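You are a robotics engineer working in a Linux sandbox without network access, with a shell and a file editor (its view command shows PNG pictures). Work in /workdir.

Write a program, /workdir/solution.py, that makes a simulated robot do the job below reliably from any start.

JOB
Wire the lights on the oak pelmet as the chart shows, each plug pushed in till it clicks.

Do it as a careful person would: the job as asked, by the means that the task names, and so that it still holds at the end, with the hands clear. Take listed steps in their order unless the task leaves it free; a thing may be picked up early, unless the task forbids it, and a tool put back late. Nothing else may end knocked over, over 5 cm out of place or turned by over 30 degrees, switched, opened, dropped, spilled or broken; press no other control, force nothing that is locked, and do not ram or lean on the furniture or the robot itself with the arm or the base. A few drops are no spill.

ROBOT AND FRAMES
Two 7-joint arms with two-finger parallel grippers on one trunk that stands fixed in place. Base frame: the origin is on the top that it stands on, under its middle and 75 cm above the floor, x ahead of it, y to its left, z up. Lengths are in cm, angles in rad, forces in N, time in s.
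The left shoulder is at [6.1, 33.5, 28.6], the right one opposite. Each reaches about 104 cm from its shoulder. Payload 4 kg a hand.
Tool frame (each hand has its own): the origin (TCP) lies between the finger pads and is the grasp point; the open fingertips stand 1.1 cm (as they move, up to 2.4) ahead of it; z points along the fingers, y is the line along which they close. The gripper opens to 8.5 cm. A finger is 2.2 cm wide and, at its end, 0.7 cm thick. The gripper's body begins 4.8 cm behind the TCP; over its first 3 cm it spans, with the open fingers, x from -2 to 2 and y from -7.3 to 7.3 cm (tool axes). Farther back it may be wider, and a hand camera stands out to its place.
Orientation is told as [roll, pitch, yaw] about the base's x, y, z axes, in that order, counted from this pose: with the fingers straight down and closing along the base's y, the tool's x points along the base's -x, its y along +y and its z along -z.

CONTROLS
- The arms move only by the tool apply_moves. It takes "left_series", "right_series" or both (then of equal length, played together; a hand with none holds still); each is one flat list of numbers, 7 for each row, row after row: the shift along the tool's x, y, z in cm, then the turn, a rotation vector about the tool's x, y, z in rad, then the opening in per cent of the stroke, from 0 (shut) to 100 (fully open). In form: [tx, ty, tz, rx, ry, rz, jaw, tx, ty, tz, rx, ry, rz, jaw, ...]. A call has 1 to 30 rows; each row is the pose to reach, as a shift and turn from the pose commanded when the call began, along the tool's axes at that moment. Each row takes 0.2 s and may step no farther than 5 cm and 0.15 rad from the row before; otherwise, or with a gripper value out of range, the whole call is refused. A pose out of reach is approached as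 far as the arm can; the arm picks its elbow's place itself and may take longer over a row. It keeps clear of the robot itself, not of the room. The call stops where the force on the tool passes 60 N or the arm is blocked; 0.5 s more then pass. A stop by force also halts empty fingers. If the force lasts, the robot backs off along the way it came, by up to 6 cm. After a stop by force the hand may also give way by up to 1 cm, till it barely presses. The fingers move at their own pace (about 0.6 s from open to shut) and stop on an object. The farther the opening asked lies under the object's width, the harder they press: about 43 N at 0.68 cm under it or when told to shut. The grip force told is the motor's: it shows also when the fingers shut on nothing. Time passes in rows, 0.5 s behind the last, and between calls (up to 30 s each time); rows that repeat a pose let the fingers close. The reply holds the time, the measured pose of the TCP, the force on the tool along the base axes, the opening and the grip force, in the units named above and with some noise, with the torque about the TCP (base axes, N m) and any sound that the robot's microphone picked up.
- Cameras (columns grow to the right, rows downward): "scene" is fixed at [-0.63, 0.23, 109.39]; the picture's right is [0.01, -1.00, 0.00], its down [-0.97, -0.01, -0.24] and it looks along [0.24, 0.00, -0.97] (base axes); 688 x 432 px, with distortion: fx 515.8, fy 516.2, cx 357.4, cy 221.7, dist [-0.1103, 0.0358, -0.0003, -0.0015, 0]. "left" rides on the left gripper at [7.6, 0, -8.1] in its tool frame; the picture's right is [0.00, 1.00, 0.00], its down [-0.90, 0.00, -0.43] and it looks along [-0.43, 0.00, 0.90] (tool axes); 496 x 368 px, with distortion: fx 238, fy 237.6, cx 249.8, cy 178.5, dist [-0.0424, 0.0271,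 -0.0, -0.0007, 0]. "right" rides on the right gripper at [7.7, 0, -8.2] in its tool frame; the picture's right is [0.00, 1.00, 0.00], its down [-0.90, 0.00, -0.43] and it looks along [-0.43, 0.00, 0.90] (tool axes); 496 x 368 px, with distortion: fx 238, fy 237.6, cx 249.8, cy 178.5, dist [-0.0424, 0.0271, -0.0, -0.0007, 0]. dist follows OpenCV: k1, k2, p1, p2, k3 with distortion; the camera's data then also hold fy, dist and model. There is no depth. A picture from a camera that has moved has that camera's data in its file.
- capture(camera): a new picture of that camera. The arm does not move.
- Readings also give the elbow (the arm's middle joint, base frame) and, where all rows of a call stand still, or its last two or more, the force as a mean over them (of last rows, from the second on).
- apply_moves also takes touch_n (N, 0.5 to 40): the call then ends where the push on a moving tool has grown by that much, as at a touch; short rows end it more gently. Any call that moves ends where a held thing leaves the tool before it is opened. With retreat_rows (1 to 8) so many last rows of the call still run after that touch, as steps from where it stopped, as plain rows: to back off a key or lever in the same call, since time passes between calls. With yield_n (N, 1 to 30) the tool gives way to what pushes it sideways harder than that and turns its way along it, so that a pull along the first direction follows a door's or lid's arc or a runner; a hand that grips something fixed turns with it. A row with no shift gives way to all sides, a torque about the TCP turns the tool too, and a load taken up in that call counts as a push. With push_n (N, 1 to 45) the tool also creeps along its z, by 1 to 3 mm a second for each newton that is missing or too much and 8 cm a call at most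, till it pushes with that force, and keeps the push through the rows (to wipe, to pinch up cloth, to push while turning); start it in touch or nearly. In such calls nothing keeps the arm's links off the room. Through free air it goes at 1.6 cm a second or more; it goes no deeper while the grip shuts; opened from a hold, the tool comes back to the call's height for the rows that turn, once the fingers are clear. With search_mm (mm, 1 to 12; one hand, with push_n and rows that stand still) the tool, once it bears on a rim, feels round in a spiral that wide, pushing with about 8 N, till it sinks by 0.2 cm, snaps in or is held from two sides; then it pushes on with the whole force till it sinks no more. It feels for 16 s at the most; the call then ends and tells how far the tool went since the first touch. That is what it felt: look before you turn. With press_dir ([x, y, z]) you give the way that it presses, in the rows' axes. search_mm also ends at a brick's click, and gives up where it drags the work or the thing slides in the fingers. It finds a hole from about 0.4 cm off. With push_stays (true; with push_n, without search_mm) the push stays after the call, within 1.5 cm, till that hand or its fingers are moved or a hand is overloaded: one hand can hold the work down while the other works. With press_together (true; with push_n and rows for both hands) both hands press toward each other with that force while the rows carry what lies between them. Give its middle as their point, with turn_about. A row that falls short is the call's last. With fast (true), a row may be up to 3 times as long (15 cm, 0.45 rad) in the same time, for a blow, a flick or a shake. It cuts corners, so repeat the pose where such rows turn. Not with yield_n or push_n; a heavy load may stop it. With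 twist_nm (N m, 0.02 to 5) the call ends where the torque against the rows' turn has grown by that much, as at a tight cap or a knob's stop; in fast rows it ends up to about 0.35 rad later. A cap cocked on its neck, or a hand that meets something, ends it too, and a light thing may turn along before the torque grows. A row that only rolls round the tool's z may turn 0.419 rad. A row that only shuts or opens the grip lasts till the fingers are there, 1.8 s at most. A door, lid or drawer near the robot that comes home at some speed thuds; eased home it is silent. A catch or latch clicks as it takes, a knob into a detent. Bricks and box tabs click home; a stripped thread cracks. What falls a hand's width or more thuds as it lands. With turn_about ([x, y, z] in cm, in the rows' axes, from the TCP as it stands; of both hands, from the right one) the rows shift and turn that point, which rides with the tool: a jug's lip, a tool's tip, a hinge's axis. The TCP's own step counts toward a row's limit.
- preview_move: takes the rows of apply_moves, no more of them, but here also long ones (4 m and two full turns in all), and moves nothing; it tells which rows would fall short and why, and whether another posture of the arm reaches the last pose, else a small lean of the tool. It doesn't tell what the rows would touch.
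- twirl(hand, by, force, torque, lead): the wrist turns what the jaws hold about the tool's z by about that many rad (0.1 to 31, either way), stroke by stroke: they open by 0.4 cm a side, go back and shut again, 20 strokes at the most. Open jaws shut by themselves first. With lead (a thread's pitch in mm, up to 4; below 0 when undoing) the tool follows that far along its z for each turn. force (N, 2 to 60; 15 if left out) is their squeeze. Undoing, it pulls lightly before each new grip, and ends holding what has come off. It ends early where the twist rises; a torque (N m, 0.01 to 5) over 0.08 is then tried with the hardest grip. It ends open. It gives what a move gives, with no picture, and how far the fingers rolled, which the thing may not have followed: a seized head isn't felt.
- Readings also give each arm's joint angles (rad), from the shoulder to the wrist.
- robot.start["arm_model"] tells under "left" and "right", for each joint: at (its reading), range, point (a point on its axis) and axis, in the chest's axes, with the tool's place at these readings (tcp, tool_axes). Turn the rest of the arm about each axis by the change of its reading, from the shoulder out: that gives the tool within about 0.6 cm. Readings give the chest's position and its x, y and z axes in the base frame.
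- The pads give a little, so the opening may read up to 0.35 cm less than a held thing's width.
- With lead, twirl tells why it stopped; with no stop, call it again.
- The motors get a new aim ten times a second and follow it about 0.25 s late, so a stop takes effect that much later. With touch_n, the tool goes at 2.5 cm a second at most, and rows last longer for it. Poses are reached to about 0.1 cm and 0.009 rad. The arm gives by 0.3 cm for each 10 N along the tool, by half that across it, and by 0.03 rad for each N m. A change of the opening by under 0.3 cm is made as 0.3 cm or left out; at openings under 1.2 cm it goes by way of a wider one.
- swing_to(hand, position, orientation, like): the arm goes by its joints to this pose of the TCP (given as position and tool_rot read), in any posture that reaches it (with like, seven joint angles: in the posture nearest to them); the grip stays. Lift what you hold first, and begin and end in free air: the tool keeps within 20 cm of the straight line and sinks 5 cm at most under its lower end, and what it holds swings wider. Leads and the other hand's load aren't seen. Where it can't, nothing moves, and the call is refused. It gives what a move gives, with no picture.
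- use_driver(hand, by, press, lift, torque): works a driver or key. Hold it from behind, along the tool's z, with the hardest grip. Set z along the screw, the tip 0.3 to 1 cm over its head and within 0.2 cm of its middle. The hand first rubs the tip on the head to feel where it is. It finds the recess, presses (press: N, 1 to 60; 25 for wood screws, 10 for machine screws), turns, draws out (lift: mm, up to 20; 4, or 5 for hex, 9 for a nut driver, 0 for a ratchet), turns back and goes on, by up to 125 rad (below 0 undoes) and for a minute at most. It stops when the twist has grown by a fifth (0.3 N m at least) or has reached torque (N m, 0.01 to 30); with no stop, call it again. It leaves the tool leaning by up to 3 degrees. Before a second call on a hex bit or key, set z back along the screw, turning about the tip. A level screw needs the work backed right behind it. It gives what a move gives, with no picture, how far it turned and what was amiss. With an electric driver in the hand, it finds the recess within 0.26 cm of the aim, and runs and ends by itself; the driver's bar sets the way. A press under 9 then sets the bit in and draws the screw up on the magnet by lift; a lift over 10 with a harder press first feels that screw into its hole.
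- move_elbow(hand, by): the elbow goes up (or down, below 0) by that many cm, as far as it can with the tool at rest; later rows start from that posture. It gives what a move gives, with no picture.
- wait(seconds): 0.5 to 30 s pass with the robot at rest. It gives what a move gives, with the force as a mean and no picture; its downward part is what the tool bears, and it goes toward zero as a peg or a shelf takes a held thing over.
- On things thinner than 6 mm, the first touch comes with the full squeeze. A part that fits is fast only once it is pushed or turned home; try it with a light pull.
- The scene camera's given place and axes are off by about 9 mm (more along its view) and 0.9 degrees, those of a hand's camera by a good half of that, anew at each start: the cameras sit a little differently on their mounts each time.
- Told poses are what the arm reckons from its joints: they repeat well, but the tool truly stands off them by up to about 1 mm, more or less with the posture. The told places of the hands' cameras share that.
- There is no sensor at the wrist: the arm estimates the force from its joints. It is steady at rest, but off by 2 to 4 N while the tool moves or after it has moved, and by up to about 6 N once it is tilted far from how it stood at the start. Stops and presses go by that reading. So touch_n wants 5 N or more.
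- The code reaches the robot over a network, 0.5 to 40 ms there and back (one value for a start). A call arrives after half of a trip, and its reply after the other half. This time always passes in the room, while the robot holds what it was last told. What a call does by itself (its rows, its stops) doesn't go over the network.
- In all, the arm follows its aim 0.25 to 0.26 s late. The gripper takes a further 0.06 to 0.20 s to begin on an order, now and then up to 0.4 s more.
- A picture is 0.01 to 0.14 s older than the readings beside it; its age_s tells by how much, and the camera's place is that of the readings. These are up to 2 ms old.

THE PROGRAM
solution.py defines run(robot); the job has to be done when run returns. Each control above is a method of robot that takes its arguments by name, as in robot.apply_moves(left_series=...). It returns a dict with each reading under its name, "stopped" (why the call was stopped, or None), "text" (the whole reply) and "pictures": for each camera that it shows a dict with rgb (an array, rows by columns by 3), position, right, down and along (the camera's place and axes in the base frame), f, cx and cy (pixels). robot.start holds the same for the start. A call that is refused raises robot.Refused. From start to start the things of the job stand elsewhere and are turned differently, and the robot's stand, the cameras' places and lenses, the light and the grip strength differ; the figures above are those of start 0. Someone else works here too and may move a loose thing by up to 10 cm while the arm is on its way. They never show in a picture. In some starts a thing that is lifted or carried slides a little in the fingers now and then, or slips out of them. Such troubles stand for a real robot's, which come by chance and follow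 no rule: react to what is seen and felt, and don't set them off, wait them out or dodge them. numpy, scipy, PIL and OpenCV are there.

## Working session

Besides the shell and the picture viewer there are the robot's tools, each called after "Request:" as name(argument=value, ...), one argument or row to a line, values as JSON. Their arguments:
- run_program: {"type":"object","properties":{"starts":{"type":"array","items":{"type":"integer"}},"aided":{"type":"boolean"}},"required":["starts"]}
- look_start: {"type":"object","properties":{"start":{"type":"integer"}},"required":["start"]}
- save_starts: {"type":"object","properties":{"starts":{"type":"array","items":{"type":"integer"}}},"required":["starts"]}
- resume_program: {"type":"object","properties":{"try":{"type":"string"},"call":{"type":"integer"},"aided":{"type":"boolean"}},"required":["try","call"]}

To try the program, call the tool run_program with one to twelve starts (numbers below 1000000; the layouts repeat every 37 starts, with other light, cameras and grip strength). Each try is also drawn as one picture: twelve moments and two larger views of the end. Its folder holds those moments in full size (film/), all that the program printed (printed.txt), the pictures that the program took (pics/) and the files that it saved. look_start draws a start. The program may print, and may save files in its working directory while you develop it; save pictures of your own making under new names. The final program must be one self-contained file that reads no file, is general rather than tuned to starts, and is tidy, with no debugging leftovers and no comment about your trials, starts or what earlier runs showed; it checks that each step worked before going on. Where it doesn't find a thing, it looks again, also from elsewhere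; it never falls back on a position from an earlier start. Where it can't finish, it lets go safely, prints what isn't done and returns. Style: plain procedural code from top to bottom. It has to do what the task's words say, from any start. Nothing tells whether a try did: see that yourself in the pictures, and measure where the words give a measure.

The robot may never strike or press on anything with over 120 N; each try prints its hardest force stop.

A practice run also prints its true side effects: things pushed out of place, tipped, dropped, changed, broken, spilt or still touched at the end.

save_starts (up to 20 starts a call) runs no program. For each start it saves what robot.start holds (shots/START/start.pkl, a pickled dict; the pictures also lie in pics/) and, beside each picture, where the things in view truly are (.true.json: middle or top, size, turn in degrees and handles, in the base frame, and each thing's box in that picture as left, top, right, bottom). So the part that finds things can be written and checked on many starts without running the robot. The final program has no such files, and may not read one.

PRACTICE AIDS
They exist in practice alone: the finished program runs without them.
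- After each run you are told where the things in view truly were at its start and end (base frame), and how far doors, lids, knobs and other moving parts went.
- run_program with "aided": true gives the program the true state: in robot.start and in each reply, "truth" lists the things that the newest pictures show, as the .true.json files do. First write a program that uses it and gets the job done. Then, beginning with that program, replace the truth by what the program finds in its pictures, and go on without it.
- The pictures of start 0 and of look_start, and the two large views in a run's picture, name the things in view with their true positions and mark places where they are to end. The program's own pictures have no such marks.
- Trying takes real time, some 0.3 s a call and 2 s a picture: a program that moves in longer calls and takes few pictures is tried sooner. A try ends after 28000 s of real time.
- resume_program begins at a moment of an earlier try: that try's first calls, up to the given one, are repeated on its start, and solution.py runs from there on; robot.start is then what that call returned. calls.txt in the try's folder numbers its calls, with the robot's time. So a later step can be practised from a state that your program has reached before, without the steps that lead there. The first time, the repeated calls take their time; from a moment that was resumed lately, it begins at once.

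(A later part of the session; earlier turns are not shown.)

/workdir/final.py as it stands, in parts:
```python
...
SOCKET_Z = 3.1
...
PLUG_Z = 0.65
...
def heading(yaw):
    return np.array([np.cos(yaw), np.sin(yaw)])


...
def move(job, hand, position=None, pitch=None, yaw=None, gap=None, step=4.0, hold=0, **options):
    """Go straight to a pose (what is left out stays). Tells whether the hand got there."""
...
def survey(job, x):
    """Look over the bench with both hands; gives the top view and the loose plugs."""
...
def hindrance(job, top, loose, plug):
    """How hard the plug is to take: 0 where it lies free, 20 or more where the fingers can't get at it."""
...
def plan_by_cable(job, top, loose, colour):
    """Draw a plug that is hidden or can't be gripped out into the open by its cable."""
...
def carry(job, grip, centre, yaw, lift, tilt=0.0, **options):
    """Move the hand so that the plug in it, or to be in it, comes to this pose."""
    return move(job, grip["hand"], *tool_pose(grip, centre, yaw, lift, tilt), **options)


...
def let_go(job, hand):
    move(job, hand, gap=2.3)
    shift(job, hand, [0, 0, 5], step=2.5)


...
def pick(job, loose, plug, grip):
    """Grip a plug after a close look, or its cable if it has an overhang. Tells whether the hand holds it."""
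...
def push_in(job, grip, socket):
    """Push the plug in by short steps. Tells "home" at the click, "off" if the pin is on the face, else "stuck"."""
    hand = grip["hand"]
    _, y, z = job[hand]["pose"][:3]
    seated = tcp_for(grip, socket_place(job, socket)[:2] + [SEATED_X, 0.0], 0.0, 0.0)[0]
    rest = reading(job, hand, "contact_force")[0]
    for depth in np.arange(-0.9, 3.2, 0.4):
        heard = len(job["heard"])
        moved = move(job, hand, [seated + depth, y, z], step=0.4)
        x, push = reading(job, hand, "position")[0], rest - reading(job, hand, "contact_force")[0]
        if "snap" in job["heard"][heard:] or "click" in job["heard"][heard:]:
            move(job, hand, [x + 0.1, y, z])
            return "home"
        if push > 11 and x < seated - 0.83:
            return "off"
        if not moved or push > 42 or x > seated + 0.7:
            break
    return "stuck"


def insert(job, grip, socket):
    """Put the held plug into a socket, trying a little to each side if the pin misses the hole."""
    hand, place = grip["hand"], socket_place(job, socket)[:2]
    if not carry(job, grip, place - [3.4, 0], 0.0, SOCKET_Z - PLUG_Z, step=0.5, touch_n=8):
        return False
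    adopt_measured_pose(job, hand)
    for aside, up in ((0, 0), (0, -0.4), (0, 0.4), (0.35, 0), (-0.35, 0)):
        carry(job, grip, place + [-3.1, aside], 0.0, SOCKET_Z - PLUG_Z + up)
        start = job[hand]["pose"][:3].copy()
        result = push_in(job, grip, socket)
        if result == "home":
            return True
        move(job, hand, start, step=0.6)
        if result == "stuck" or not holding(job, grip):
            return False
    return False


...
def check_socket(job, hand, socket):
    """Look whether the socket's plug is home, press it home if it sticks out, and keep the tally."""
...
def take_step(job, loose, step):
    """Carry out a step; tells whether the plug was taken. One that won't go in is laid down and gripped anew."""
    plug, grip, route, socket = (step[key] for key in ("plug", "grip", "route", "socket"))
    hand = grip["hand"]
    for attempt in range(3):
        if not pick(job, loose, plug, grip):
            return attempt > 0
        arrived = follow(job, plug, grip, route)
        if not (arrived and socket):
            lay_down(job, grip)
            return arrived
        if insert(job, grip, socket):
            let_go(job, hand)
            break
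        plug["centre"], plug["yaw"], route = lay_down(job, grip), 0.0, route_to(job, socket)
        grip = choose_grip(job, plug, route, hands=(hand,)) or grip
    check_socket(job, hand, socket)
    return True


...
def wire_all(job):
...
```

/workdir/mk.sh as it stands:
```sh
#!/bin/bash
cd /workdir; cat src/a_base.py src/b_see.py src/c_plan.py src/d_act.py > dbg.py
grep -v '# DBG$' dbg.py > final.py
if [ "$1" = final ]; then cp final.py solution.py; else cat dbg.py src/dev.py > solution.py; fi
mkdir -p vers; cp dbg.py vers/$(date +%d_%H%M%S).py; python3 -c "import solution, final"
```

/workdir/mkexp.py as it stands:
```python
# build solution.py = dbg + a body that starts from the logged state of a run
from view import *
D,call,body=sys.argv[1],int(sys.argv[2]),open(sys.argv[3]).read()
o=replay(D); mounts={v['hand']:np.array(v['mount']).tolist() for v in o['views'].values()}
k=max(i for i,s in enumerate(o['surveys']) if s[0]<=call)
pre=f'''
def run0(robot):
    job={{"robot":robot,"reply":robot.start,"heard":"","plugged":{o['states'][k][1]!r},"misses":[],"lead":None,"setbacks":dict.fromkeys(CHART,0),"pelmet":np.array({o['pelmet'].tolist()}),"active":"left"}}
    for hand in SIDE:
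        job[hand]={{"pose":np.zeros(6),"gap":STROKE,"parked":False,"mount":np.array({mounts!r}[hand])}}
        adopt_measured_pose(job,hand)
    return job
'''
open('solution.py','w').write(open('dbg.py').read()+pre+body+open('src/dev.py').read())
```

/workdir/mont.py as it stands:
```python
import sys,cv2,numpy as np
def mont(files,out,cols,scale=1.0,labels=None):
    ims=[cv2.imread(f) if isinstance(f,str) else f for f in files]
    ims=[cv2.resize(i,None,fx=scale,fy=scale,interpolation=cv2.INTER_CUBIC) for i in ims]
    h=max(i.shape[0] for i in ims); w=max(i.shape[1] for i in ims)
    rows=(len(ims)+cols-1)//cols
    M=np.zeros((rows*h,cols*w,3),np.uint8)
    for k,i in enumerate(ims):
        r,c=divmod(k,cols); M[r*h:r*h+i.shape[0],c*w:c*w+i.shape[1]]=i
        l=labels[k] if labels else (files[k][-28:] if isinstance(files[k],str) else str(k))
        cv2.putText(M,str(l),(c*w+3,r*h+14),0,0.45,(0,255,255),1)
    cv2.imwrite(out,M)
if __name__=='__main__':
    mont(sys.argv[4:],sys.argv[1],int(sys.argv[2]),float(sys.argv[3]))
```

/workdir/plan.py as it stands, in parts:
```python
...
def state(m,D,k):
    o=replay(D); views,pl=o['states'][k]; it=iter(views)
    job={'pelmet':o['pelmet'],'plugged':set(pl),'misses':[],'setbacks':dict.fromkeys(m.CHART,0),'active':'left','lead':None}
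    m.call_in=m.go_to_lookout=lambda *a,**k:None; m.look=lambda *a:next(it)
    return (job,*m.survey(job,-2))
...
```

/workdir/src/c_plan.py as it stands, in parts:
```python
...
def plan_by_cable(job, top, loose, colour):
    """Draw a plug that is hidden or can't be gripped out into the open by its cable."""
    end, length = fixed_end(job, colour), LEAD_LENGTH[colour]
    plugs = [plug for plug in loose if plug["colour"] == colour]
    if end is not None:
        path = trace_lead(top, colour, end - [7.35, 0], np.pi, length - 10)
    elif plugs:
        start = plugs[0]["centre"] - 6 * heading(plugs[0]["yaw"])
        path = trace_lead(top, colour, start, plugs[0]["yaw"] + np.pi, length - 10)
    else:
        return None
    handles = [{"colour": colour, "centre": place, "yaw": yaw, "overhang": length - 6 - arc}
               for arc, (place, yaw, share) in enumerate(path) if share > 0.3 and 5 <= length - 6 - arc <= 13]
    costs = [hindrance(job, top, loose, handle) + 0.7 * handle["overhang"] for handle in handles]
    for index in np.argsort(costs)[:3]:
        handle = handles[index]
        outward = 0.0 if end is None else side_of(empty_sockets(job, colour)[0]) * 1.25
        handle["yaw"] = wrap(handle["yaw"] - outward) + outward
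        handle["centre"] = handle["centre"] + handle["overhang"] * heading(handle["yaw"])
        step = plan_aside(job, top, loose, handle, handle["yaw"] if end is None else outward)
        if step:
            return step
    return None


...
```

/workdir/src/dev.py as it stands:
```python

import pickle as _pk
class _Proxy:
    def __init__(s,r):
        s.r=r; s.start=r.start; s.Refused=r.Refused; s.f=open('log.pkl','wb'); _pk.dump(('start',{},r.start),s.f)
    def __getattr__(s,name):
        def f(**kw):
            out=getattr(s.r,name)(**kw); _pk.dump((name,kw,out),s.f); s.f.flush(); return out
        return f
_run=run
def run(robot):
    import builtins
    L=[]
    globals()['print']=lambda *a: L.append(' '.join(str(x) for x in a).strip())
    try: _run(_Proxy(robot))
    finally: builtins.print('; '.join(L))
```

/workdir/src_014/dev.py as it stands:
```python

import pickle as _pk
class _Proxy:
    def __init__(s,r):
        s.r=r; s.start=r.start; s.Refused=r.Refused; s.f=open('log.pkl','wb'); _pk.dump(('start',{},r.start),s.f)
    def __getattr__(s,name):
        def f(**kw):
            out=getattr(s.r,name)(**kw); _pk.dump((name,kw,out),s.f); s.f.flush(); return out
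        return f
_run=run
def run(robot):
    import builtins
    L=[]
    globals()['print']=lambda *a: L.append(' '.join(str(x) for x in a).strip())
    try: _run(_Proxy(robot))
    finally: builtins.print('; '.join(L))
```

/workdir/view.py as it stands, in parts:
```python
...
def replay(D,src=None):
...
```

```bash
cd /workdir; cat endv.py; python3 endv.py 026_start243 026_start254 026_start233; python3 view.py s 026_start243 6 14; sed -n 1,200p view.py | head -90
```

```text
# the closing look of each run: the three widest of the last check pictures
from view import *
ims=[];lab=[]
for D in sys.argv[1:]:
    P=sorted(glob.glob(f'runs/{D}/pics/*.png'),key=lambda f:int(os.path.basename(f).split('_')[0]))[-9:]
    for f in (P[8],P[4],P[0]):
        ims.append(cv2.imread(f)[::-1,::-1][60:330].copy()); lab.append(D[9:]+' '+os.path.basename(f)[:-4])
mont(ims,'v/b.png',3 if len(ims)<13 else 6,1.0 if len(ims)<13 else 0.64,lab)
# replay a logged run with the program version that made it; save surveys, steps, and the call each began at
import sys,time,io,contextlib
from rp import *
from mont import mont
class Done(Exception): pass
def replay(D,src=None):
    f=f'/tmp/rep_{D}.pkl'
    if os.path.exists(f) and not src: return pickle.load(open(f,'rb'))
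    R=records(D); DD=glob.glob(f'runs/{D}')[0]
    if not src:
        t=os.path.getmtime(DD+'/log.pkl'); src=max([v for v in glob.glob('vers/*.py') if os.path.getmtime(v)<t],key=os.path.getmtime)
    m=mod(src)
    class Rb:
        start=R[0][2]; i=0; Refused=KeyError
        def __getattr__(s,name):
            def g(**kw):
                s.i+=1
                if s.i>=len(R) or R[s.i][0]!=name: raise Done(f'diverged at {s.i}')
                return R[s.i][2]
            return g
    rb=Rb(); EV=[]; tv=m.top_view; out={'surveys':[],'ev':EV,'views':{}}
    def top_view(job,views,*a,**k):
        top=tv(job,views,*a,**k); top['views']=views; out['pelmet']=job['pelmet'].copy(); return top
    m.top_view=top_view
    lk=m.look
    def look(job,hand):
        v=lk(job,hand); v['call']=rb.i; v['truth']=things(R[rb.i][2]); out['views'][rb.i]=v; return v
    m.look=look
    sv=m.survey
    def survey(job,*a,**k):
        r=sv(job,*a,**k); top,loose=r[:2]
        g=m.level_grid(job['pelmet']+[-28,-41],(30,84),0.7,8); acc=np.zeros(g.shape,np.float32); best=np.full(g.shape[:2],1e9)
        for v in top['views']:
            c,seen=m.sample(v,g); seen&=~m.behind_gripper(v,g); d=np.linalg.norm(g-m.camera_pose(v)[0],axis=2); u=seen&(d<best); acc[u]=c[u]; best[u]=d[u]
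        im=acc.astype(np.uint8)[...,::-1].copy(); px=lambda p:tuple(int(t) for t in ((p-g[0,0,:2])*8)[::-1])
        for p in (loose.values() if isinstance(loose,dict) else loose): cv2.line(im,px(p['centre']),px(p['centre']+3*m.heading(p['yaw'])),(0,255,0),1)
        out['surveys'].append([rb.i,im[::-1,::-1].copy(),'']); out.setdefault('states',[]).append((top['views'],set(job['plugged']))); return r
    m.survey=survey
    def pr(*a):
        s=' '.join(str(x) for x in a); EV.append((rb.i,s))
        if out['surveys']: out['surveys'][-1][2]+=s+' '
    m.print=pr
    try: m.run(rb)
    except Done as e: pr(e)
    pickle.dump(out,open(f,'wb')); return out
def calls(D,a,b):
    R=records(D)
    for i in range(a,min(b,len(R))):
        n,kw,o=R[i]
        if n=='capture': print(i,'cap',kw['camera'],[(t['name'][:3],t['centre'],t['yaw']+90,t['tilt']) for t in things(o) if t['name'].endswith('plug') and len(sys.argv)>5 and t['name'].startswith(sys.argv[5])]); continue
        h='left' if 'left_series' in kw or kw.get('hand')=='left' else 'right'
        x=[l[:110] for l in o['text'].split('\n') if l.startswith(('heard','stopped in')) or 'out of reach' in l]
        print(i,h[0],o[h+'_position'],np.round(o[h+'_tool_rot'],2).tolist(),'F',np.round(o[h+'_contact_force']).astype(int).tolist(),o[h+'_finger_gap'],*x)
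if __name__=='__main__':
    D=sys.argv[2]
    if sys.argv[1]=='s':
        o=replay(D); S=o['surveys']; a,b=(int(x) for x in sys.argv[3:5]) if len(sys.argv)>3 else (0,12)
        mont([s[1] for s in S[a:b]],'v/a.png',3,0.8,[f'{s[0]} {s[2][:56]}' for s in S[a:b]])
    if sys.argv[1]=='c': calls(D,int(sys.argv[3]),int(sys.argv[4]))
    if sys.argv[1]=='p':
        R=records(D); I=[i for i in range(int(sys.argv[3]),int(sys.argv[4])) if R[i][0]=='capture']
        crop=[int(a) for a in sys.argv[5].split(',')] if len(sys.argv)>5 else [0,0,700,500]
        ims=[R[i][2]['pictures'][R[i][1]['camera']]['rgb'] for i in I]
        ims=[(im if im.shape[1]>500 else im[::-1,::-1])[crop[1]:crop[1]+crop[3],crop[0]:crop[0]+crop[2],::-1].copy() for im in ims]
        mont(ims,'v/b.png',int(sys.argv[7]) if len(sys.argv)>7 else 4,float(sys.argv[6]) if len(sys.argv)>6 else 0.7,I)
```

View /workdir/v/b.png

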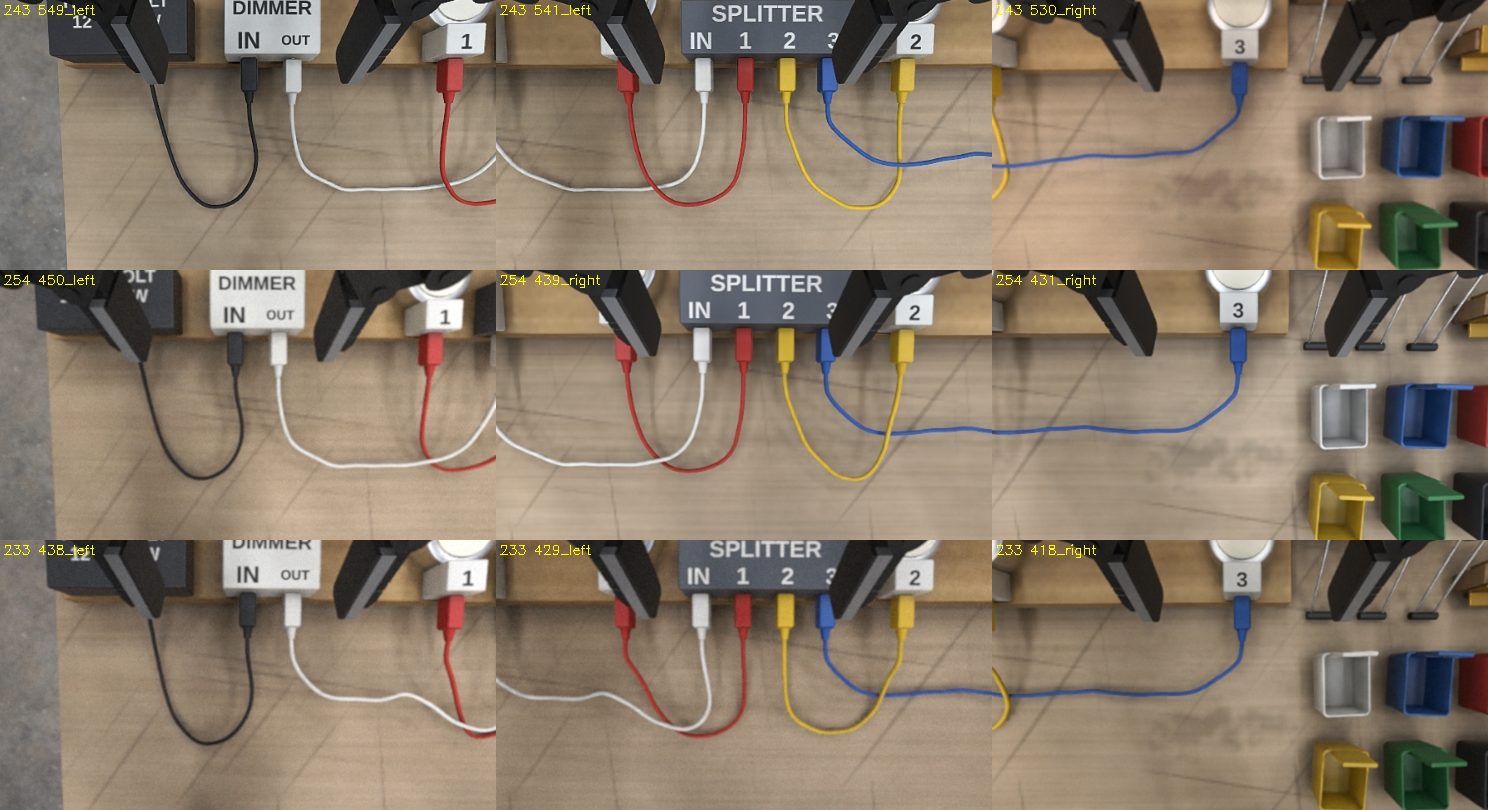

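View /workdir/v/a.png

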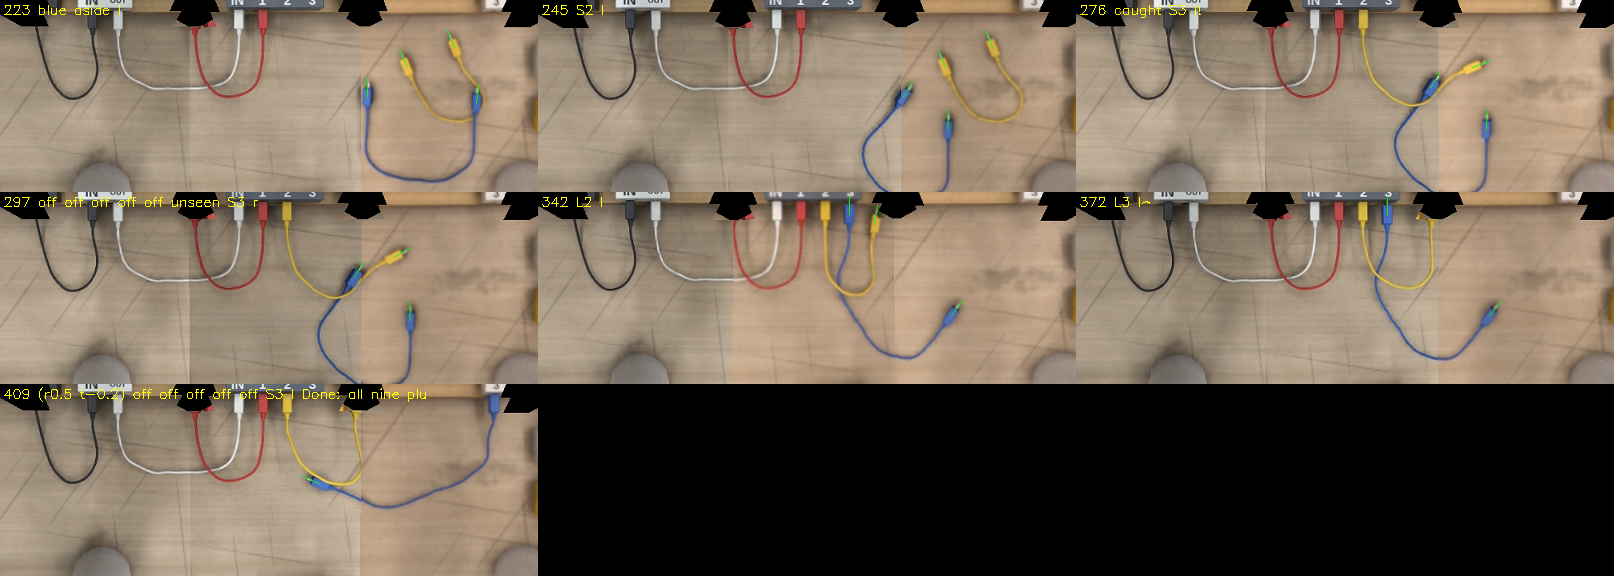

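```bash
cd /workdir; python3 view.py c 026_start243 278 343 blue | cut -c1-190; python3 view.py p 026_start243 278 343
```

```text
278 l [28.87, -10.15, 13.56] [-0.0, 0.0, -0.52] F [1, -1, 0] 8.51
279 l [31.12, -6.26, 9.13] [-0.0, 0.0, -0.52] F [-1, 0, -1] 8.51
280 cap left []
281 l [26.64, -14.04, 9.13] [-0.0, 0.0, -0.52] F [1, 2, 0] 8.51
282 cap left []
283 l [22.43, -6.31, 9.96] [-0.0, -0.0, -0.58] F [0, -2, 0] 2.4
284 l [22.38, -6.21, 2.83] [-0.0, -0.0, -0.58] F [0, 0, 0] 2.4
285 l [22.37, -6.25, 2.84] [-0.0, -0.0, -0.57] F [-1, 0, -1] 1.44
286 l [22.37, -6.24, 3.31] [-0.0, -0.0, -0.57] F [-1, 0, 0] 1.44 stopped in row 1 (left hand): the held thing left the tool; the commanded pose is now the measured one
287 l [22.38, -6.24, 3.32] [-0.0, -0.0, -0.56] F [-1, 0, 0] 1.44
288 l [22.41, -6.23, 2.9] [0.0, -0.0, -0.56] F [0, 0, 1] 1.44
289 l [22.4, -6.22, 2.89] [0.0, -0.0, -0.57] F [0, 0, 2] 2.3
290 l [22.39, -6.24, 7.96] [0.0, -0.0, -0.57] F [-1, 0, -2] 2.3
291 l [22.32, -6.19, 11.01] [-0.0, -0.0, -0.57] F [0, -2, -3] 2.3
292 l [32.62, 5.91, 19.51] [0.0, 0.5, 0.0] F [0, -2, -1] 8.51
293 cap left []
294 l [32.52, 31.91, 19.6] [0.0, 0.5, 0.0] F [0, -4, 0] 8.51
295 cap left []
296 r [32.53, -20.17, 19.5] [-0.0, 0.5, -0.0] F [0, 2, 0] 8.51
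297 cap right []
298 l [29.95, 58.0, 20.12] [0.0, 0.1, 0.8] F [0, -1, 0] 8.51
299 r [29.06, -9.95, 13.58] [0.0, 0.01, -0.52] F [1, 0, -2] 8.51
300 r [31.28, -6.09, 9.05] [-0.0, 0.0, -0.52] F [2, 0, -1] 8.51
301 cap right []
302 r [26.84, -13.89, 9.08] [-0.0, 0.0, -0.52] F [0, 0, -2] 8.51
303 cap right []
304 r [22.38, -6.21, 9.93] [-0.0, 0.0, -0.55] F [3, -2, -2] 2.37
305 r [22.5, -6.05, 2.82] [-0.0, 0.0, -0.56] F [2, 0, 0] 2.37
306 r [22.52, -6.06, 2.82] [-0.0, 0.0, -0.57] F [1, 0, -1] 1.44
307 r [22.51, -6.08, 8.36] [-0.0, 0.0, -0.57] F [1, 0, -2] 1.41
308 r [28.55, 0.83, 8.39] [0.0, 0.0, -0.0] F [1, -2, 0] 1.41
309 r [30.31, 0.86, 5.24] [0.0, 0.0, -0.0] F [-3, 2, 0] 1.41
310 r [30.32, 0.83, 5.29] [-0.0, 0.01, 0.0] F [-8, 1, 1] 1.41
311 r [30.35, 0.84, 5.31] [-0.01, 0.02, 0.01] F [-21, 1, 4] 1.41
312 r [30.33, 0.87, 5.26] [-0.0, 0.01, 0.0] F [-8, 1, 0] 1.41
313 r [30.33, 0.91, 5.09] [-0.0, 0.0, 0.0] F [-9, 1, 3] 1.41
314 r [30.78, 0.85, 4.9] [-0.0, 0.01, 0.01] F [-13, 0, 0] 1.41
315 r [30.85, 0.86, 4.86] [-0.0, 0.02, 0.01] F [-20, -2, 1] 1.41
316 r [30.83, 0.88, 4.81] [0.0, 0.0, 0.0] F [1, 2, -6] 1.41
317 r [30.83, 0.86, 5.11] [0.0, 0.01, 0.0] F [2, 4, -17] 1.41
318 r [30.83, 0.85, 5.16] [-0.0, 0.02, 0.01] F [-12, 3, -14] 1.41
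319 r [30.81, 0.85, 5.16] [0.0, 0.01, 0.0] F [2, 5, -18] 1.41
320 r [30.79, 0.88, 5.14] [-0.01, 0.0, 0.0] F [0, -3, -9] 1.41
321 r [30.81, 0.88, 5.17] [-0.01, 0.01, 0.0] F [-15, -6, -3] 1.41
322 r [30.79, 0.9, 5.14] [-0.01, 0.0, -0.0] F [-1, -4, -6] 1.41
323 r [30.79, 0.84, 5.14] [0.0, 0.0, 0.0] F [0, 5, -12] 1.41
324 r [30.81, 0.81, 5.18] [0.0, 0.01, 0.01] F [-13, 4, -7] 1.41
325 r [30.79, 0.81, 5.15] [0.01, 0.0, 0.01] F [0, 4, -10] 1.41
326 r [30.78, 0.79, 5.15] [0.01, -0.0, 0.01] F [0, -2, -3] 1.41 stopped in row 1 (right hand): the force on the tool changed by as much as was asked; the commanded pose now l
327 r [30.76, 0.85, 4.92] [0.01, 0.0, 0.01] F [1, 1, -8] 1.41 stopped in row 2 (right hand): the force on the tool changed by as much as was asked; the commanded pose now l
328 r [30.75, 0.86, 5.13] [-0.0, -0.0, 0.01] F [1, 0, -1] 2.27
329 r [30.74, 0.8, 10.16] [-0.0, -0.0, 0.01] F [2, -1, -1] 2.27
330 r [30.77, 0.86, 11.25] [-0.0, -0.0, 0.01] F [2, 0, -3] 2.27
331 r [33.88, 3.76, 8.94] [0.0, 0.01, -0.0] F [0, 0, 0] 8.51
332 cap right []
333 r [33.89, -5.26, 9.01] [0.0, 0.01, -0.0] F [1, 1, -3] 8.51
334 cap right []
335 r [33.94, -5.28, 10.99] [0.0, 0.01, -0.0] F [2, 1, -1] 8.51
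336 r [33.93, -5.27, 10.97] [0.0, 0.01, -0.0] F [2, 1, -1] 8.51
337 r [32.35, 5.94, 19.53] [-0.0, 0.49, 0.01] F [2, 0, 1] 8.51
338 cap right []
339 r [32.36, -19.98, 19.45] [-0.0, 0.5, -0.0] F [2, 0, 1] 8.51
340 cap right []
341 l [32.43, 31.9, 19.51] [0.0, 0.5, -0.0] F [0, -2, 0] 8.51
342 cap left []
```

View /workdir/v/b.png

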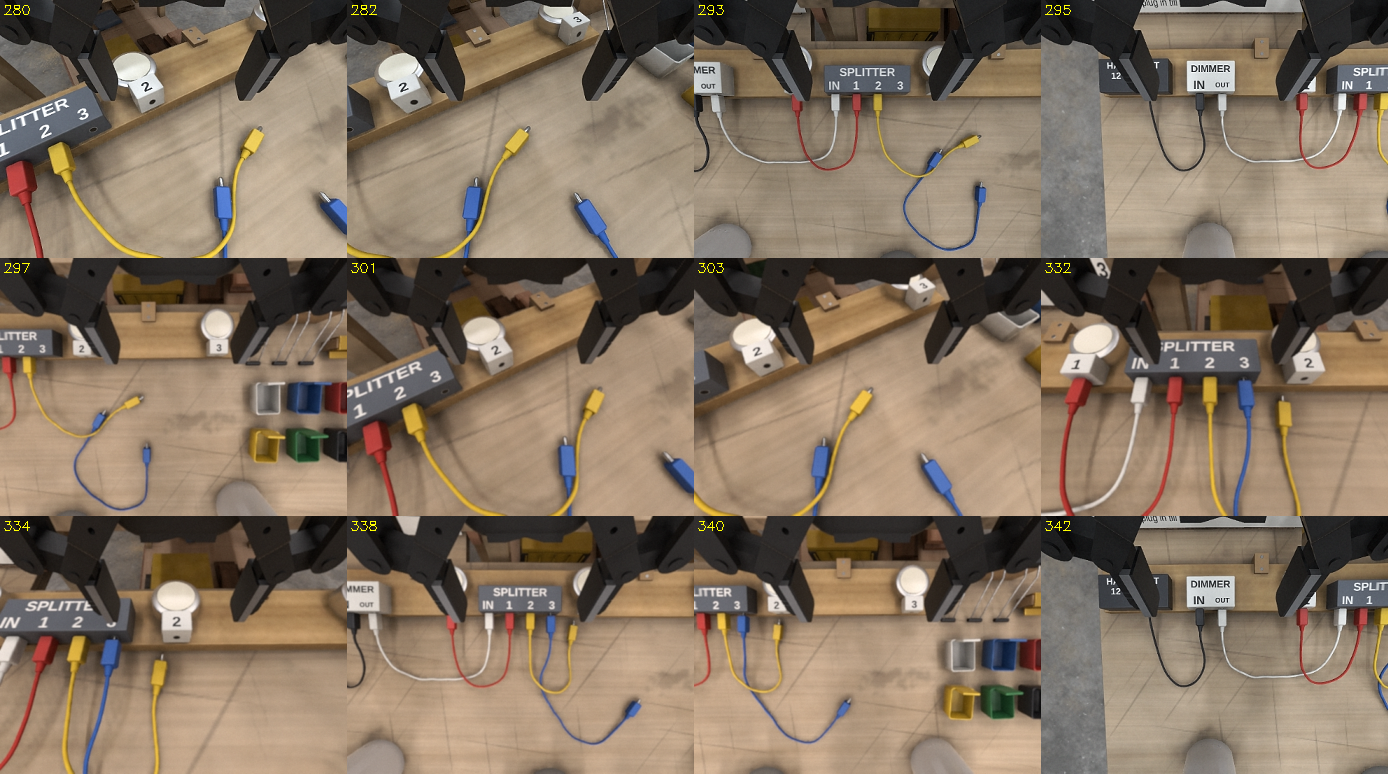

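```bash
cd /workdir; python3 view.py c 026_start243 410 470 blue | cut -c1-150; python3 view.py p 026_start243 410 470
```

```text
410 r [29.91, -58.01, 20.04] [0.0, 0.1, -0.8] F [0, 1, -1] 8.51
411 l [23.68, 5.34, 13.6] [0.0, 0.0, 1.18] F [1, 0, -1] 8.51
412 l [19.47, 7.1, 9.12] [0.0, 0.0, 1.18] F [1, -2, -1] 8.51
413 cap left []
414 l [27.86, 3.69, 9.12] [0.0, 0.0, 1.18] F [0, -1, -2] 8.51
415 cap left []
416 l [20.73, -1.65, 9.78] [0.0, 0.0, 1.28] F [-1, 0, -2] 2.37
417 l [20.71, -1.45, 3.15] [0.0, 0.0, 1.28] F [2, -1, 0] 2.37
418 l [20.67, -1.51, 3.15] [0.0, 0.0, 1.28] F [2, -1, 0] 1.41
419 l [20.87, -1.04, 8.26] [-0.0, 0.23, 1.27] F [0, -2, -2] 1.41
420 l [29.1, 0.94, 8.23] [0.0, 0.23, 0.0] F [-1, -3, 0] 1.41
421 l [31.07, 0.84, 5.15] [0.0, 0.23, 0.0] F [-1, -2, 0] 1.41
422 l [31.48, 0.86, 5.19] [-0.0, 0.23, -0.01] F [0, -3, -2] 1.41
423 l [32.23, 0.89, 5.19] [-0.0, 0.24, -0.01] F [-4, 0, 0] 1.41
424 l [32.26, 0.86, 5.17] [0.0, 0.24, -0.01] F [-9, 0, 2] 1.41
425 l [32.31, 0.86, 5.17] [0.0, 0.25, -0.01] F [-15, 0, 3] 1.41
426 l [31.49, 0.92, 5.21] [-0.0, 0.23, -0.01] F [1, -1, -1] 1.41
427 l [31.46, 0.89, 4.82] [-0.0, 0.23, -0.01] F [1, -1, -1] 1.41
428 l [32.05, 0.87, 4.83] [-0.0, 0.24, -0.01] F [-4, 1, 1] 1.41
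429 l [32.07, 0.87, 4.84] [0.0, 0.25, -0.01] F [-10, 1, 2] 1.41
430 l [32.1, 0.87, 4.86] [0.0, 0.26, -0.02] F [-16, 1, 4] 1.41
431 l [31.47, 0.87, 4.86] [-0.0, 0.23, -0.01] F [2, 0, -1] 1.41
432 l [31.43, 0.87, 5.63] [-0.0, 0.23, -0.01] F [0, -1, 1] 1.41
433 l [32.24, 0.87, 5.55] [-0.0, 0.23, -0.01] F [-1, 0, 2] 1.41
434 l [32.27, 0.87, 5.57] [-0.0, 0.24, -0.01] F [-8, 0, 4] 1.41
435 l [32.31, 0.87, 5.57] [-0.0, 0.25, -0.01] F [-14, 0, 6] 1.41
436 l [31.47, 0.88, 5.55] [-0.0, 0.23, -0.01] F [-2, -2, -2] 1.41
437 l [31.48, 1.18, 5.2] [-0.0, 0.23, -0.01] F [-1, -3, 0] 1.41
438 l [32.25, 1.23, 5.17] [-0.0, 0.24, -0.01] F [-3, -1, 2] 1.41
439 l [32.27, 1.22, 5.17] [-0.0, 0.24, -0.01] F [-9, -2, 4] 1.41
440 l [32.3, 1.22, 5.19] [-0.0, 0.25, -0.01] F [-15, -1, 5] 1.41
441 l [31.51, 1.27, 5.17] [-0.0, 0.23, -0.01] F [0, -3, 1] 1.41
442 l [31.44, 0.51, 5.15] [-0.0, 0.23, -0.01] F [2, -2, -1] 1.41
443 l [32.23, 0.54, 5.13] [-0.0, 0.23, -0.01] F [-2, 0, 0] 1.41
444 l [32.26, 0.52, 5.14] [0.0, 0.24, -0.01] F [-7, 1, 1] 1.41
445 l [32.29, 0.51, 5.14] [0.0, 0.25, -0.01] F [-15, 1, 2] 1.41
446 l [31.42, 0.56, 5.13] [-0.0, 0.23, -0.01] F [2, 0, -1] 1.41
447 l [27.01, -0.65, 5.17] [-0.0, 0.23, -0.01] F [2, 0, -3] 1.41
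448 l [27.05, -0.64, 3.48] [-0.0, 0.23, -0.01] F [-2, 0, 1] 1.41 stopped in row 5 (left hand): the force on the tool changed by as much as was asked; 
449 l [27.04, -0.64, 3.48] [-0.0, 0.23, -0.01] F [-2, -1, 1] 2.27
450 l [27.12, -0.67, 8.53] [-0.0, 0.23, -0.01] F [1, -2, 0] 2.27
451 l [27.06, -0.58, 11.07] [-0.0, 0.23, -0.0] F [0, -1, -2] 2.27
452 l [34.11, 3.73, 9.04] [0.0, 0.0, 0.0] F [-1, 0, -1] 8.51
453 cap left []
454 l [34.07, -5.23, 8.95] [0.0, 0.0, 0.0] F [0, 1, -1] 8.51
455 cap left []
456 l [26.67, -0.86, 9.51] [0.0, 0.0, 0.28] F [0, -1, -2] 2.43
457 l [26.66, -0.86, 2.47] [0.0, 0.0, 0.28] F [1, 0, 1] 2.43
458 l [26.66, -0.87, 2.48] [0.0, 0.0, 0.28] F [1, 0, 1] 1.41
459 l [26.67, -0.92, 8.03] [0.0, 0.0, 0.28] F [2, 0, -3] 1.41
460 l [28.51, 0.83, 8.01] [-0.0, 0.0, 0.0] F [-1, -1, -2] 1.41
461 l [30.59, 0.79, 4.97] [-0.0, 0.0, 0.0] F [-2, -1, 0] 1.41
462 l [30.89, 0.85, 4.95] [0.0, 0.0, 0.0] F [-2, 0, -1] 1.41
463 l [31.7, 0.88, 5.04] [0.0, 0.0, 0.0] F [-2, 1, 0] 1.41
464 l [31.9, 0.89, 5.05] [0.0, 0.0, 0.0] F [-3, 1, 0] 1.41
465 l [31.99, 0.9, 5.03] [0.0, 0.0, -0.01] F [-9, 0, 2] 1.41
466 l [32.08, 0.9, 5.06] [0.01, 0.01, -0.01] F [-14, 3, 4] 1.41
467 l [32.13, 0.93, 5.06] [0.01, 0.02, -0.01] F [-21, 4, 5] 1.41
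468 l [32.24, 0.92, 5.04] [0.01, 0.02, -0.02] F [-27, 4, 6] 1.41
469 l [32.49, 0.92, 4.95] [0.01, 0.02, -0.02] F [-28, 2, 5] 1.41
```

View /workdir/v/b.png

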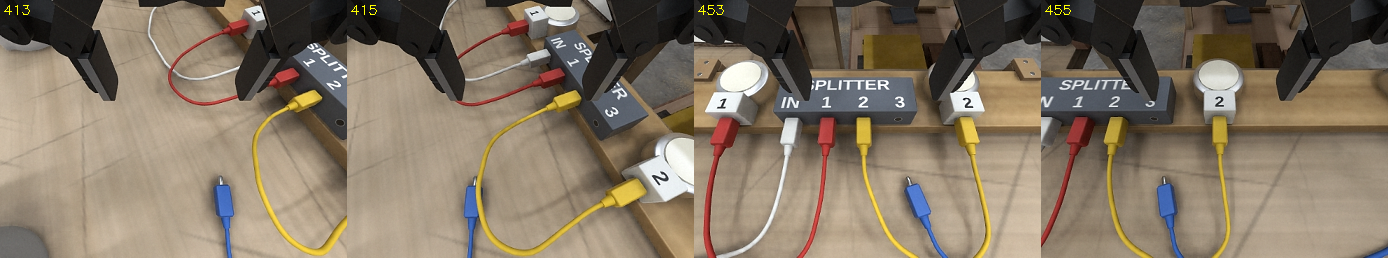

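```bash
cd /workdir; python3 - <<'EOF'
p='src/d_act.py'; s=open(p).read()
s=s.replace('''        if push > 11 and x < seated - 0.83:
            return "off"
''','''        if push > 11 and x < seated - 0.83:
            grip["back"] += max(seated - 1.1 - x, 0.0)   # an early touch: the plug juts out farther than reckoned
            return "off"
''')
s=s.replace('''        carry(job, grip, place + [-3.1, aside], 0.0, SOCKET_Z - PLUG_Z + up)
        start = job[hand]["pose"][:3].copy()
        result''','''        start = (place + [-3.1, aside], 0.0, SOCKET_Z - PLUG_Z + up)
        carry(job, grip, *start)
        result''')
s=s.replace('''        move(job, hand, start, step=0.6)
''','''        carry(job, grip, *start, step=0.6)
''')
s=s.replace('''        if not pick(job, loose, plug, grip):
            return attempt > 0
''','''        if not pick(job, loose, plug, grip):
            if attempt == 0:
                return False
            break
''')
open(p,'w').write(s)
EOF
./mk.sh; awk 'length>120' final.py; cat pushes2.py | head -40
```

```text
import glob,pickle,numpy as np,sys
P=[p for f in sorted(glob.glob('/tmp/push_*.pkl')) for p in pickle.load(open(f,'rb'))]
print(len(P),len(glob.glob('/tmp/push_*.pkl')))
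H=[]
for D,i,s,h,r,T in P:
    T=np.array(T); k=np.flatnonzero(T[:,1]>11)
    if r!='home': print(D[:3],D[9:],i,s,h,r,[(round(float(a),2),int(b)) for a,b in T[:,:2]])
    else: H.append((T[k[0],0] if len(k) else np.nan,T[k[0],0]-T[k[0]-1,0] if len(k) else np.nan,T[:,1].max(),T[-2,0],D,i,s,T))
A=np.array([h[:4] for h in H]); print(np.nanpercentile(A,[0,1,5,25,50,75,95,99,100],axis=0).round(2))
for h in sorted([h for h in H if h[0]==h[0]],key=lambda h:h[0])[:8]: print(h[4],h[5],h[6],[(round(float(a),2),int(b)) for a,b in h[7][:,:2]])
for h in sorted(H,key=lambda h:-h[2])[:6]: print(h[4],h[5],h[6],[(round(float(a),2),int(b)) for a,b in h[7][:,:2]])
```

```bash
cd /workdir; cat > ex5.py <<'EOF'

def run(robot):
    job=run0(robot)
    job["pelmet"]=np.array([34.33,5.95]); job["active"]="right"; job["left"]["parked"]=True; job["right"]["gap"]=0.0
    grip={"hand":"right","flip":0.0,"pitch":0.0,"skew":0.0,"clearance":0.52,"gaps":(1.14,1.6),"back":0.6}
    print(insert(job,grip,"SPLITTER 3"), grip["back"])
    let_go(job,"right")
    check_socket(job,"right","SPLITTER 3")
    print("SPLITTER 3" in job["plugged"])
EOF
python3 mkexp.py 026_start243 308 ex5.py; sed -n 305,311p runs/026_start243/calls.txt | cut -c1-120
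```

```text
305 461.2 s apply_moves
306 462.5 s apply_moves
307 465.2 s apply_moves
308 469.4 s apply_moves
309 471.5 s apply_moves
310 472.2 s apply_moves
311 473.4 s apply_moves
```

Request:
resume_program(
  try="026_start243",
  call=308,
)

```text
start 243: the program ran to its end; ended at 487 s after 18 calls; force stops 0; side effects: none; picture: runs/027_start243/film.png
truly, at the start (base frame, cm): black lead middle [24.5, 41.7, 0.7]; black plug middle [28.5, 37.4, 0.7], turned -93.0 degrees; red lead middle [15.1, 25.3, 0.3]; red plug middle [20.6, 32.0, 0.7], turned -67.0 degrees; red plug middle [23.8, 24.7, 0.7], turned -67.0 degrees; white lead middle [15.6, 5.3, 0.3]; white plug middle [17.9, 16.7, 0.7], turned -52.0 degrees; white plug middle [27.2, 5.0, 0.7], turned -52.0 degrees; blue lead middle [11.7, -16.4, 0.3]; blue plug middle [21.4, -8.5, 0.7], turned -93.0 degrees; yellow plug middle [26.1, -14.6, 0.7], turned -69.0 degrees; yellow plug middle [29.0, -22.1, 0.7], turned -69.0 degrees; wiring chart middle [57.5, 34.5, 12.1], turned -90.0 degrees; sealant gun middle [67.5, -4.0, 12.6], turned 180.0 degrees; upstand sample middle [68.0, -25.0, 12.5], turned 180.0 degrees; sealant gun trigger middle [76.7, -1.7, 12.6], slid to -0.0 (shut 0.0, open 2.2)
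truly, at the end (base frame, cm): black lead middle [26.4, 38.5, 1.5]; black plug middle [33.1, 34.3, 3.1], turned -90.0 degrees; red lead middle [25.5, 12.6, 2.2]; red plug middle [33.1, 17.5, 3.1], turned -89.0 degrees; red plug middle [33.1, 7.7, 3.1], turned -90.0 degrees; white lead middle [25.1, 20.8, 1.3]; white plug middle [33.0, 30.7, 3.0], turned -90.0 degrees; white plug middle [33.1, 11.1, 3.1], turned -90.0 degrees; blue lead middle [17.6, -3.5, 1.0]; blue plug middle [33.1, 0.9, 3.2], turned -90.0 degrees; blue plug middle [17.1, -15.6, 0.7], turned -127.0 degrees; yellow lead middle [24.6, 0.4, 1.3]; yellow plug middle [33.1, 4.3, 3.1], turned -90.0 degrees; yellow plug middle [31.4, -3.5, 0.7], turned -98.0 degrees; note clip middle [37.6, -35.0, 3.4], turned -90.0 degrees; sealant gun middle [67.5, -4.0, 12.6], turned 180.0 degrees
truly, parts that move: sealant gun trigger slides from 0 (shut) to 22 (open) mm: -0 at the start, -0 to -0 on the way, -0 at the end
off; True 1.5499999999999958; True
```

```bash
cd /workdir; cat > ex5.py <<'EOF'

def run(robot):
    job=run0(robot)
    for colour in ["blue","blue"]:
        top,loose=survey(job,-2.0)
        for plug in loose: plug["hindrance"]=hindrance(job,top,loose,plug)
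        print([(p["colour"],p["centre"].round(1).tolist(),round(p["yaw"],2)) for p in loose if p["colour"]==colour])
        step=plan_by_cable(job,top,loose,colour)
        if step is None: print("none"); continue
        print(step["grip"]["hand"],round(step["grip"]["pitch"],2),step["grip"]["flip"],step["plug"]["overhang"],step["route"][0][0].round(1).tolist(),round(step["route"][0][1],2))
        print(take_step(job,loose,step))
    top,loose=survey(job,-2.0)
    print([(p["colour"],p["centre"].round(1).tolist(),round(p["yaw"],2)) for p in loose if p["colour"]==colour])
EOF
python3 mkexp.py 023_start206 324 ex5.py
```

```text
(no output)
```

Request:
resume_program(
  try="023_start206",
  call=324,
)

```text
start 206: the program ran to its end; ended at 510 s after 21 calls; force stops 0; side effects: none; picture: runs/028_start206/film.png
truly, at the start (base frame, cm): black lead middle [24.5, 41.7, 0.7]; black plug middle [28.5, 37.4, 0.7], turned -93.0 degrees; red lead middle [15.1, 25.3, 0.3]; red plug middle [20.6, 32.0, 0.7], turned -67.0 degrees; red plug middle [23.8, 24.7, 0.7], turned -67.0 degrees; white lead middle [15.6, 5.3, 0.3]; white plug middle [17.8, 16.7, 0.7], turned -52.0 degrees; white plug middle [27.2, 5.0, 0.7], turned -52.0 degrees; blue lead middle [11.7, -16.4, 0.3]; blue plug middle [21.5, -8.5, 0.7], turned -93.0 degrees; blue plug middle [20.5, -25.4, 0.7], turned -93.0 degrees; yellow lead middle [20.8, -22.0, 0.3]; yellow plug middle [26.1, -14.6, 0.7], turned -69.0 degrees; yellow plug middle [29.0, -22.1, 0.7], turned -69.0 degrees; sealant gun middle [67.5, -4.0, 12.6], turned -180.0 degrees; upstand sample middle [68.0, -25.0, 12.5], turned -180.0 degrees
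truly, at the end (base frame, cm): black lead middle [26.3, 38.5, 1.5]; black plug middle [33.1, 34.3, 3.1], turned -90.0 degrees; red lead middle [25.5, 12.6, 2.2]; red plug middle [33.1, 17.5, 3.1], turned -90.0 degrees; red plug middle [33.1, 7.7, 3.1], turned -90.0 degrees; white lead middle [25.1, 20.9, 1.5]; white plug middle [33.1, 30.7, 3.1], turned -91.0 degrees; white plug middle [33.1, 11.1, 3.1], turned -90.0 degrees; blue lead middle [19.9, -8.5, 0.7]; blue plug middle [33.1, 0.9, 3.1], turned -90.0 degrees; blue plug middle [17.5, -25.6, 0.7], turned -166.0 degrees; yellow lead middle [25.7, -1.3, 1.9]; yellow plug middle [33.0, 4.3, 3.1], turned -90.0 degrees; yellow plug middle [33.1, -5.5, 3.1], turned -90.0 degrees; note clip middle [37.6, -35.0, 3.4], turned -90.0 degrees; coin cup middle [27.1, -36.5, 2.7], turned -88.0 degrees
[('blue', [17.6, -25.6], np.float64(-1.31))]; none; [('blue', [17.6, -25.6], np.float64(-1.31))]; none; [('blue', [17.6, -25.6], np.float64(-1.31))]
```

```bash
cd /workdir; ./mk.sh; cat plan.py; cat rp.py
```

```text
# run the present planner on logged survey pictures
from view import *
def state(m,D,k):
    o=replay(D); views,pl=o['states'][k]; it=iter(views)
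    job={'pelmet':o['pelmet'],'plugged':set(pl),'misses':[],'setbacks':dict.fromkeys(m.CHART,0),'active':'left','lead':None}
    m.call_in=m.go_to_lookout=lambda *a,**k:None; m.look=lambda *a:next(it)
    return (job,*m.survey(job,-2))
if __name__=='__main__':
    m=mod('final.py')
    for D in sys.argv[1:]:
        D,_,ks=D.partition(':')
        for k in ([int(x) for x in ks.split(',')] if ks else range(len(replay(D)['states']))):
            job,top,loose=state(m,D,k); t=time.time(); s=m.choose_step(job,top,loose); P=job['pelmet']
            print(D[9:],k,' '.join(f"{p['colour'][:3]}{p['hindrance']:.0f}" for p in loose if p['hindrance']>3),'=>',s and (s['plug']['colour'],np.round(s['plug']['centre']-P).tolist(),s['plug'].get('overhang'),s['socket'],s['grip']['hand'][0],round(s['grip']['pitch'],2),len(s['route']),float(s['route'][0][3]),round(s.get('cost',0),1),np.round(s['route'][min(1,len(s['route'])-1)][0]-P).tolist()),f'{time.time()-t:.1f}s')
import pickle,glob,importlib.util,sys,numpy as np,cv2,os
def records(D):
    D=glob.glob(f'runs/{D}')[0]; R=[]
    with open(D+'/log.pkl','rb') as f:
        while True:
            try: R.append(pickle.load(f))
            except EOFError: break
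    return R
def mod(*files):
    import types; m=types.ModuleType('m'); src='\n'.join(open(f).read() for f in files); open('/tmp/_m.py','w').write(src); exec(compile(src,'/tmp/_m.py','exec'),m.__dict__); return m
def things(r):
    T=r.get('truth') or []; return T['things'] if isinstance(T,dict) else T
def views(m,D):
    """all pictures of a run as views (mounts zero), with truth"""
    R=records(D); last=R[0][2]; V=[]; mounts={'left':np.zeros(6),'right':np.zeros(6)}
    for i,(n,kw,out) in enumerate(R[1:],1):
        if n=='capture':
            class Rb:
                def capture(s,camera): return out
            h=kw['camera']; job={'robot':Rb(),'reply':last,h:{'mount':mounts[h]}}
            v=m.look(job,h); v['truth']=things(out); v['call']=i; v['gap']=last[h+'_finger_gap']; v['force']=last[h+'_finger_force']; V.append(v)
        elif 'left_position' in out: last=out
    return V,mounts
def calibrated(m,D):
    V,mounts=views(m,D); f=f'/tmp/cal_{D}.pkl'
    if os.path.exists(f):
        p,ms=pickle.load(open(f,'rb'))
        for h in ms: mounts[h][:]=ms[h]
        return V,p
    job={h:{'mount':mounts[h]} for h in mounts}; job['pelmet'],sc=m.match_pelmet(V[:2]); k=2
    for h in ('left','right'):
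        vs=[]
        while V[k]['hand']==h and len(vs)<8: vs.append(V[k]); k+=1
        print(D,h,round(sc,2),len(vs),m.fit_mount(job,h,vs))
    pickle.dump((job['pelmet'],mounts),open(f,'wb')); return V,job['pelmet']
```

```bash
cd /workdir; cat > t9.py <<'EOF'
from plan import *
m=mod('final.py')
D='023_start206'; o=replay(D); k=max(i for i,s in enumerate(o['surveys']) if s[0]<=330)
job,top,loose=state(m,D,k)
pa=m.plan_aside; cg=m.choose_grip; n=[0]
def choose_grip(*a,**kw): n[0]+=1; return cg(*a,**kw)
m.choose_grip=choose_grip
def plan_aside(job,top,loose,plug,yaw,*a):
    n[0]=0; r=pa(job,top,loose,plug,yaw,*a); print(plug['overhang'],(plug['centre']-plug['overhang']*m.heading(plug['yaw'])).round(1),round(plug['yaw'],2),yaw,n[0],r and (r['grip'],r['route'])); return r
m.plan_aside=plan_aside
print(k,m.plan_by_cable(job,top,loose,'blue') is not None)
EOF
python3 t9.py
```

```text
5 [ 16.8 -22.5] -1.34 -1.25 40 None
6 [ 16.6 -21.5] -1.34 -1.25 40 None
10 [ 15.4 -17.7] -1.34 -1.25 1 ({'hand': 'left', 'flip': 3.141592653589793, 'pitch': np.float64(0.75), 'skew': 0.0, 'clearance': 0.2, 'gaps': (1.14, 1.6), 'back': 10, 'cost': np.float64(3.192477796076938)}, [(array([ 22.4789422 , -26.85122793]), -1.25, 2.5, 0.0)])
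9 True
```

```bash
cd /workdir; sed -i 's/for index in np.argsort(costs)\[:3\]:/for index in np.argsort(costs)[:6]:/' src/c_plan.py; ./mk.sh; python3 - <<'EOF'
from view import *
o=replay('026_start243'); print([s[0] for s in o['surveys']])
EOF
cat > ex5.py <<'EOF'

def run(robot):
    job=run0(robot)
    for colour in ["blue","yellow","blue"]:
        top,loose=survey(job,-2.0)
        for plug in loose: plug["hindrance"]=hindrance(job,top,loose,plug)
        step=plan_by_cable(job,top,loose,colour)
        if step is None: print("none"); continue
        print(colour,step["grip"]["hand"],round(step["grip"]["pitch"],2),round(step["grip"]["flip"]),step["plug"]["overhang"],step["route"][0][0].round(1).tolist(),round(step["route"][0][1],2))
        print(take_step(job,loose,step))
    wire_all(job)
    print(len(job["plugged"]))
EOF
python3 mkexp.py 026_start243 276 ex5.py
```

```text
[48, 70, 100, 130, 162, 193, 223, 245, 276, 297, 342, 372, 409]
```

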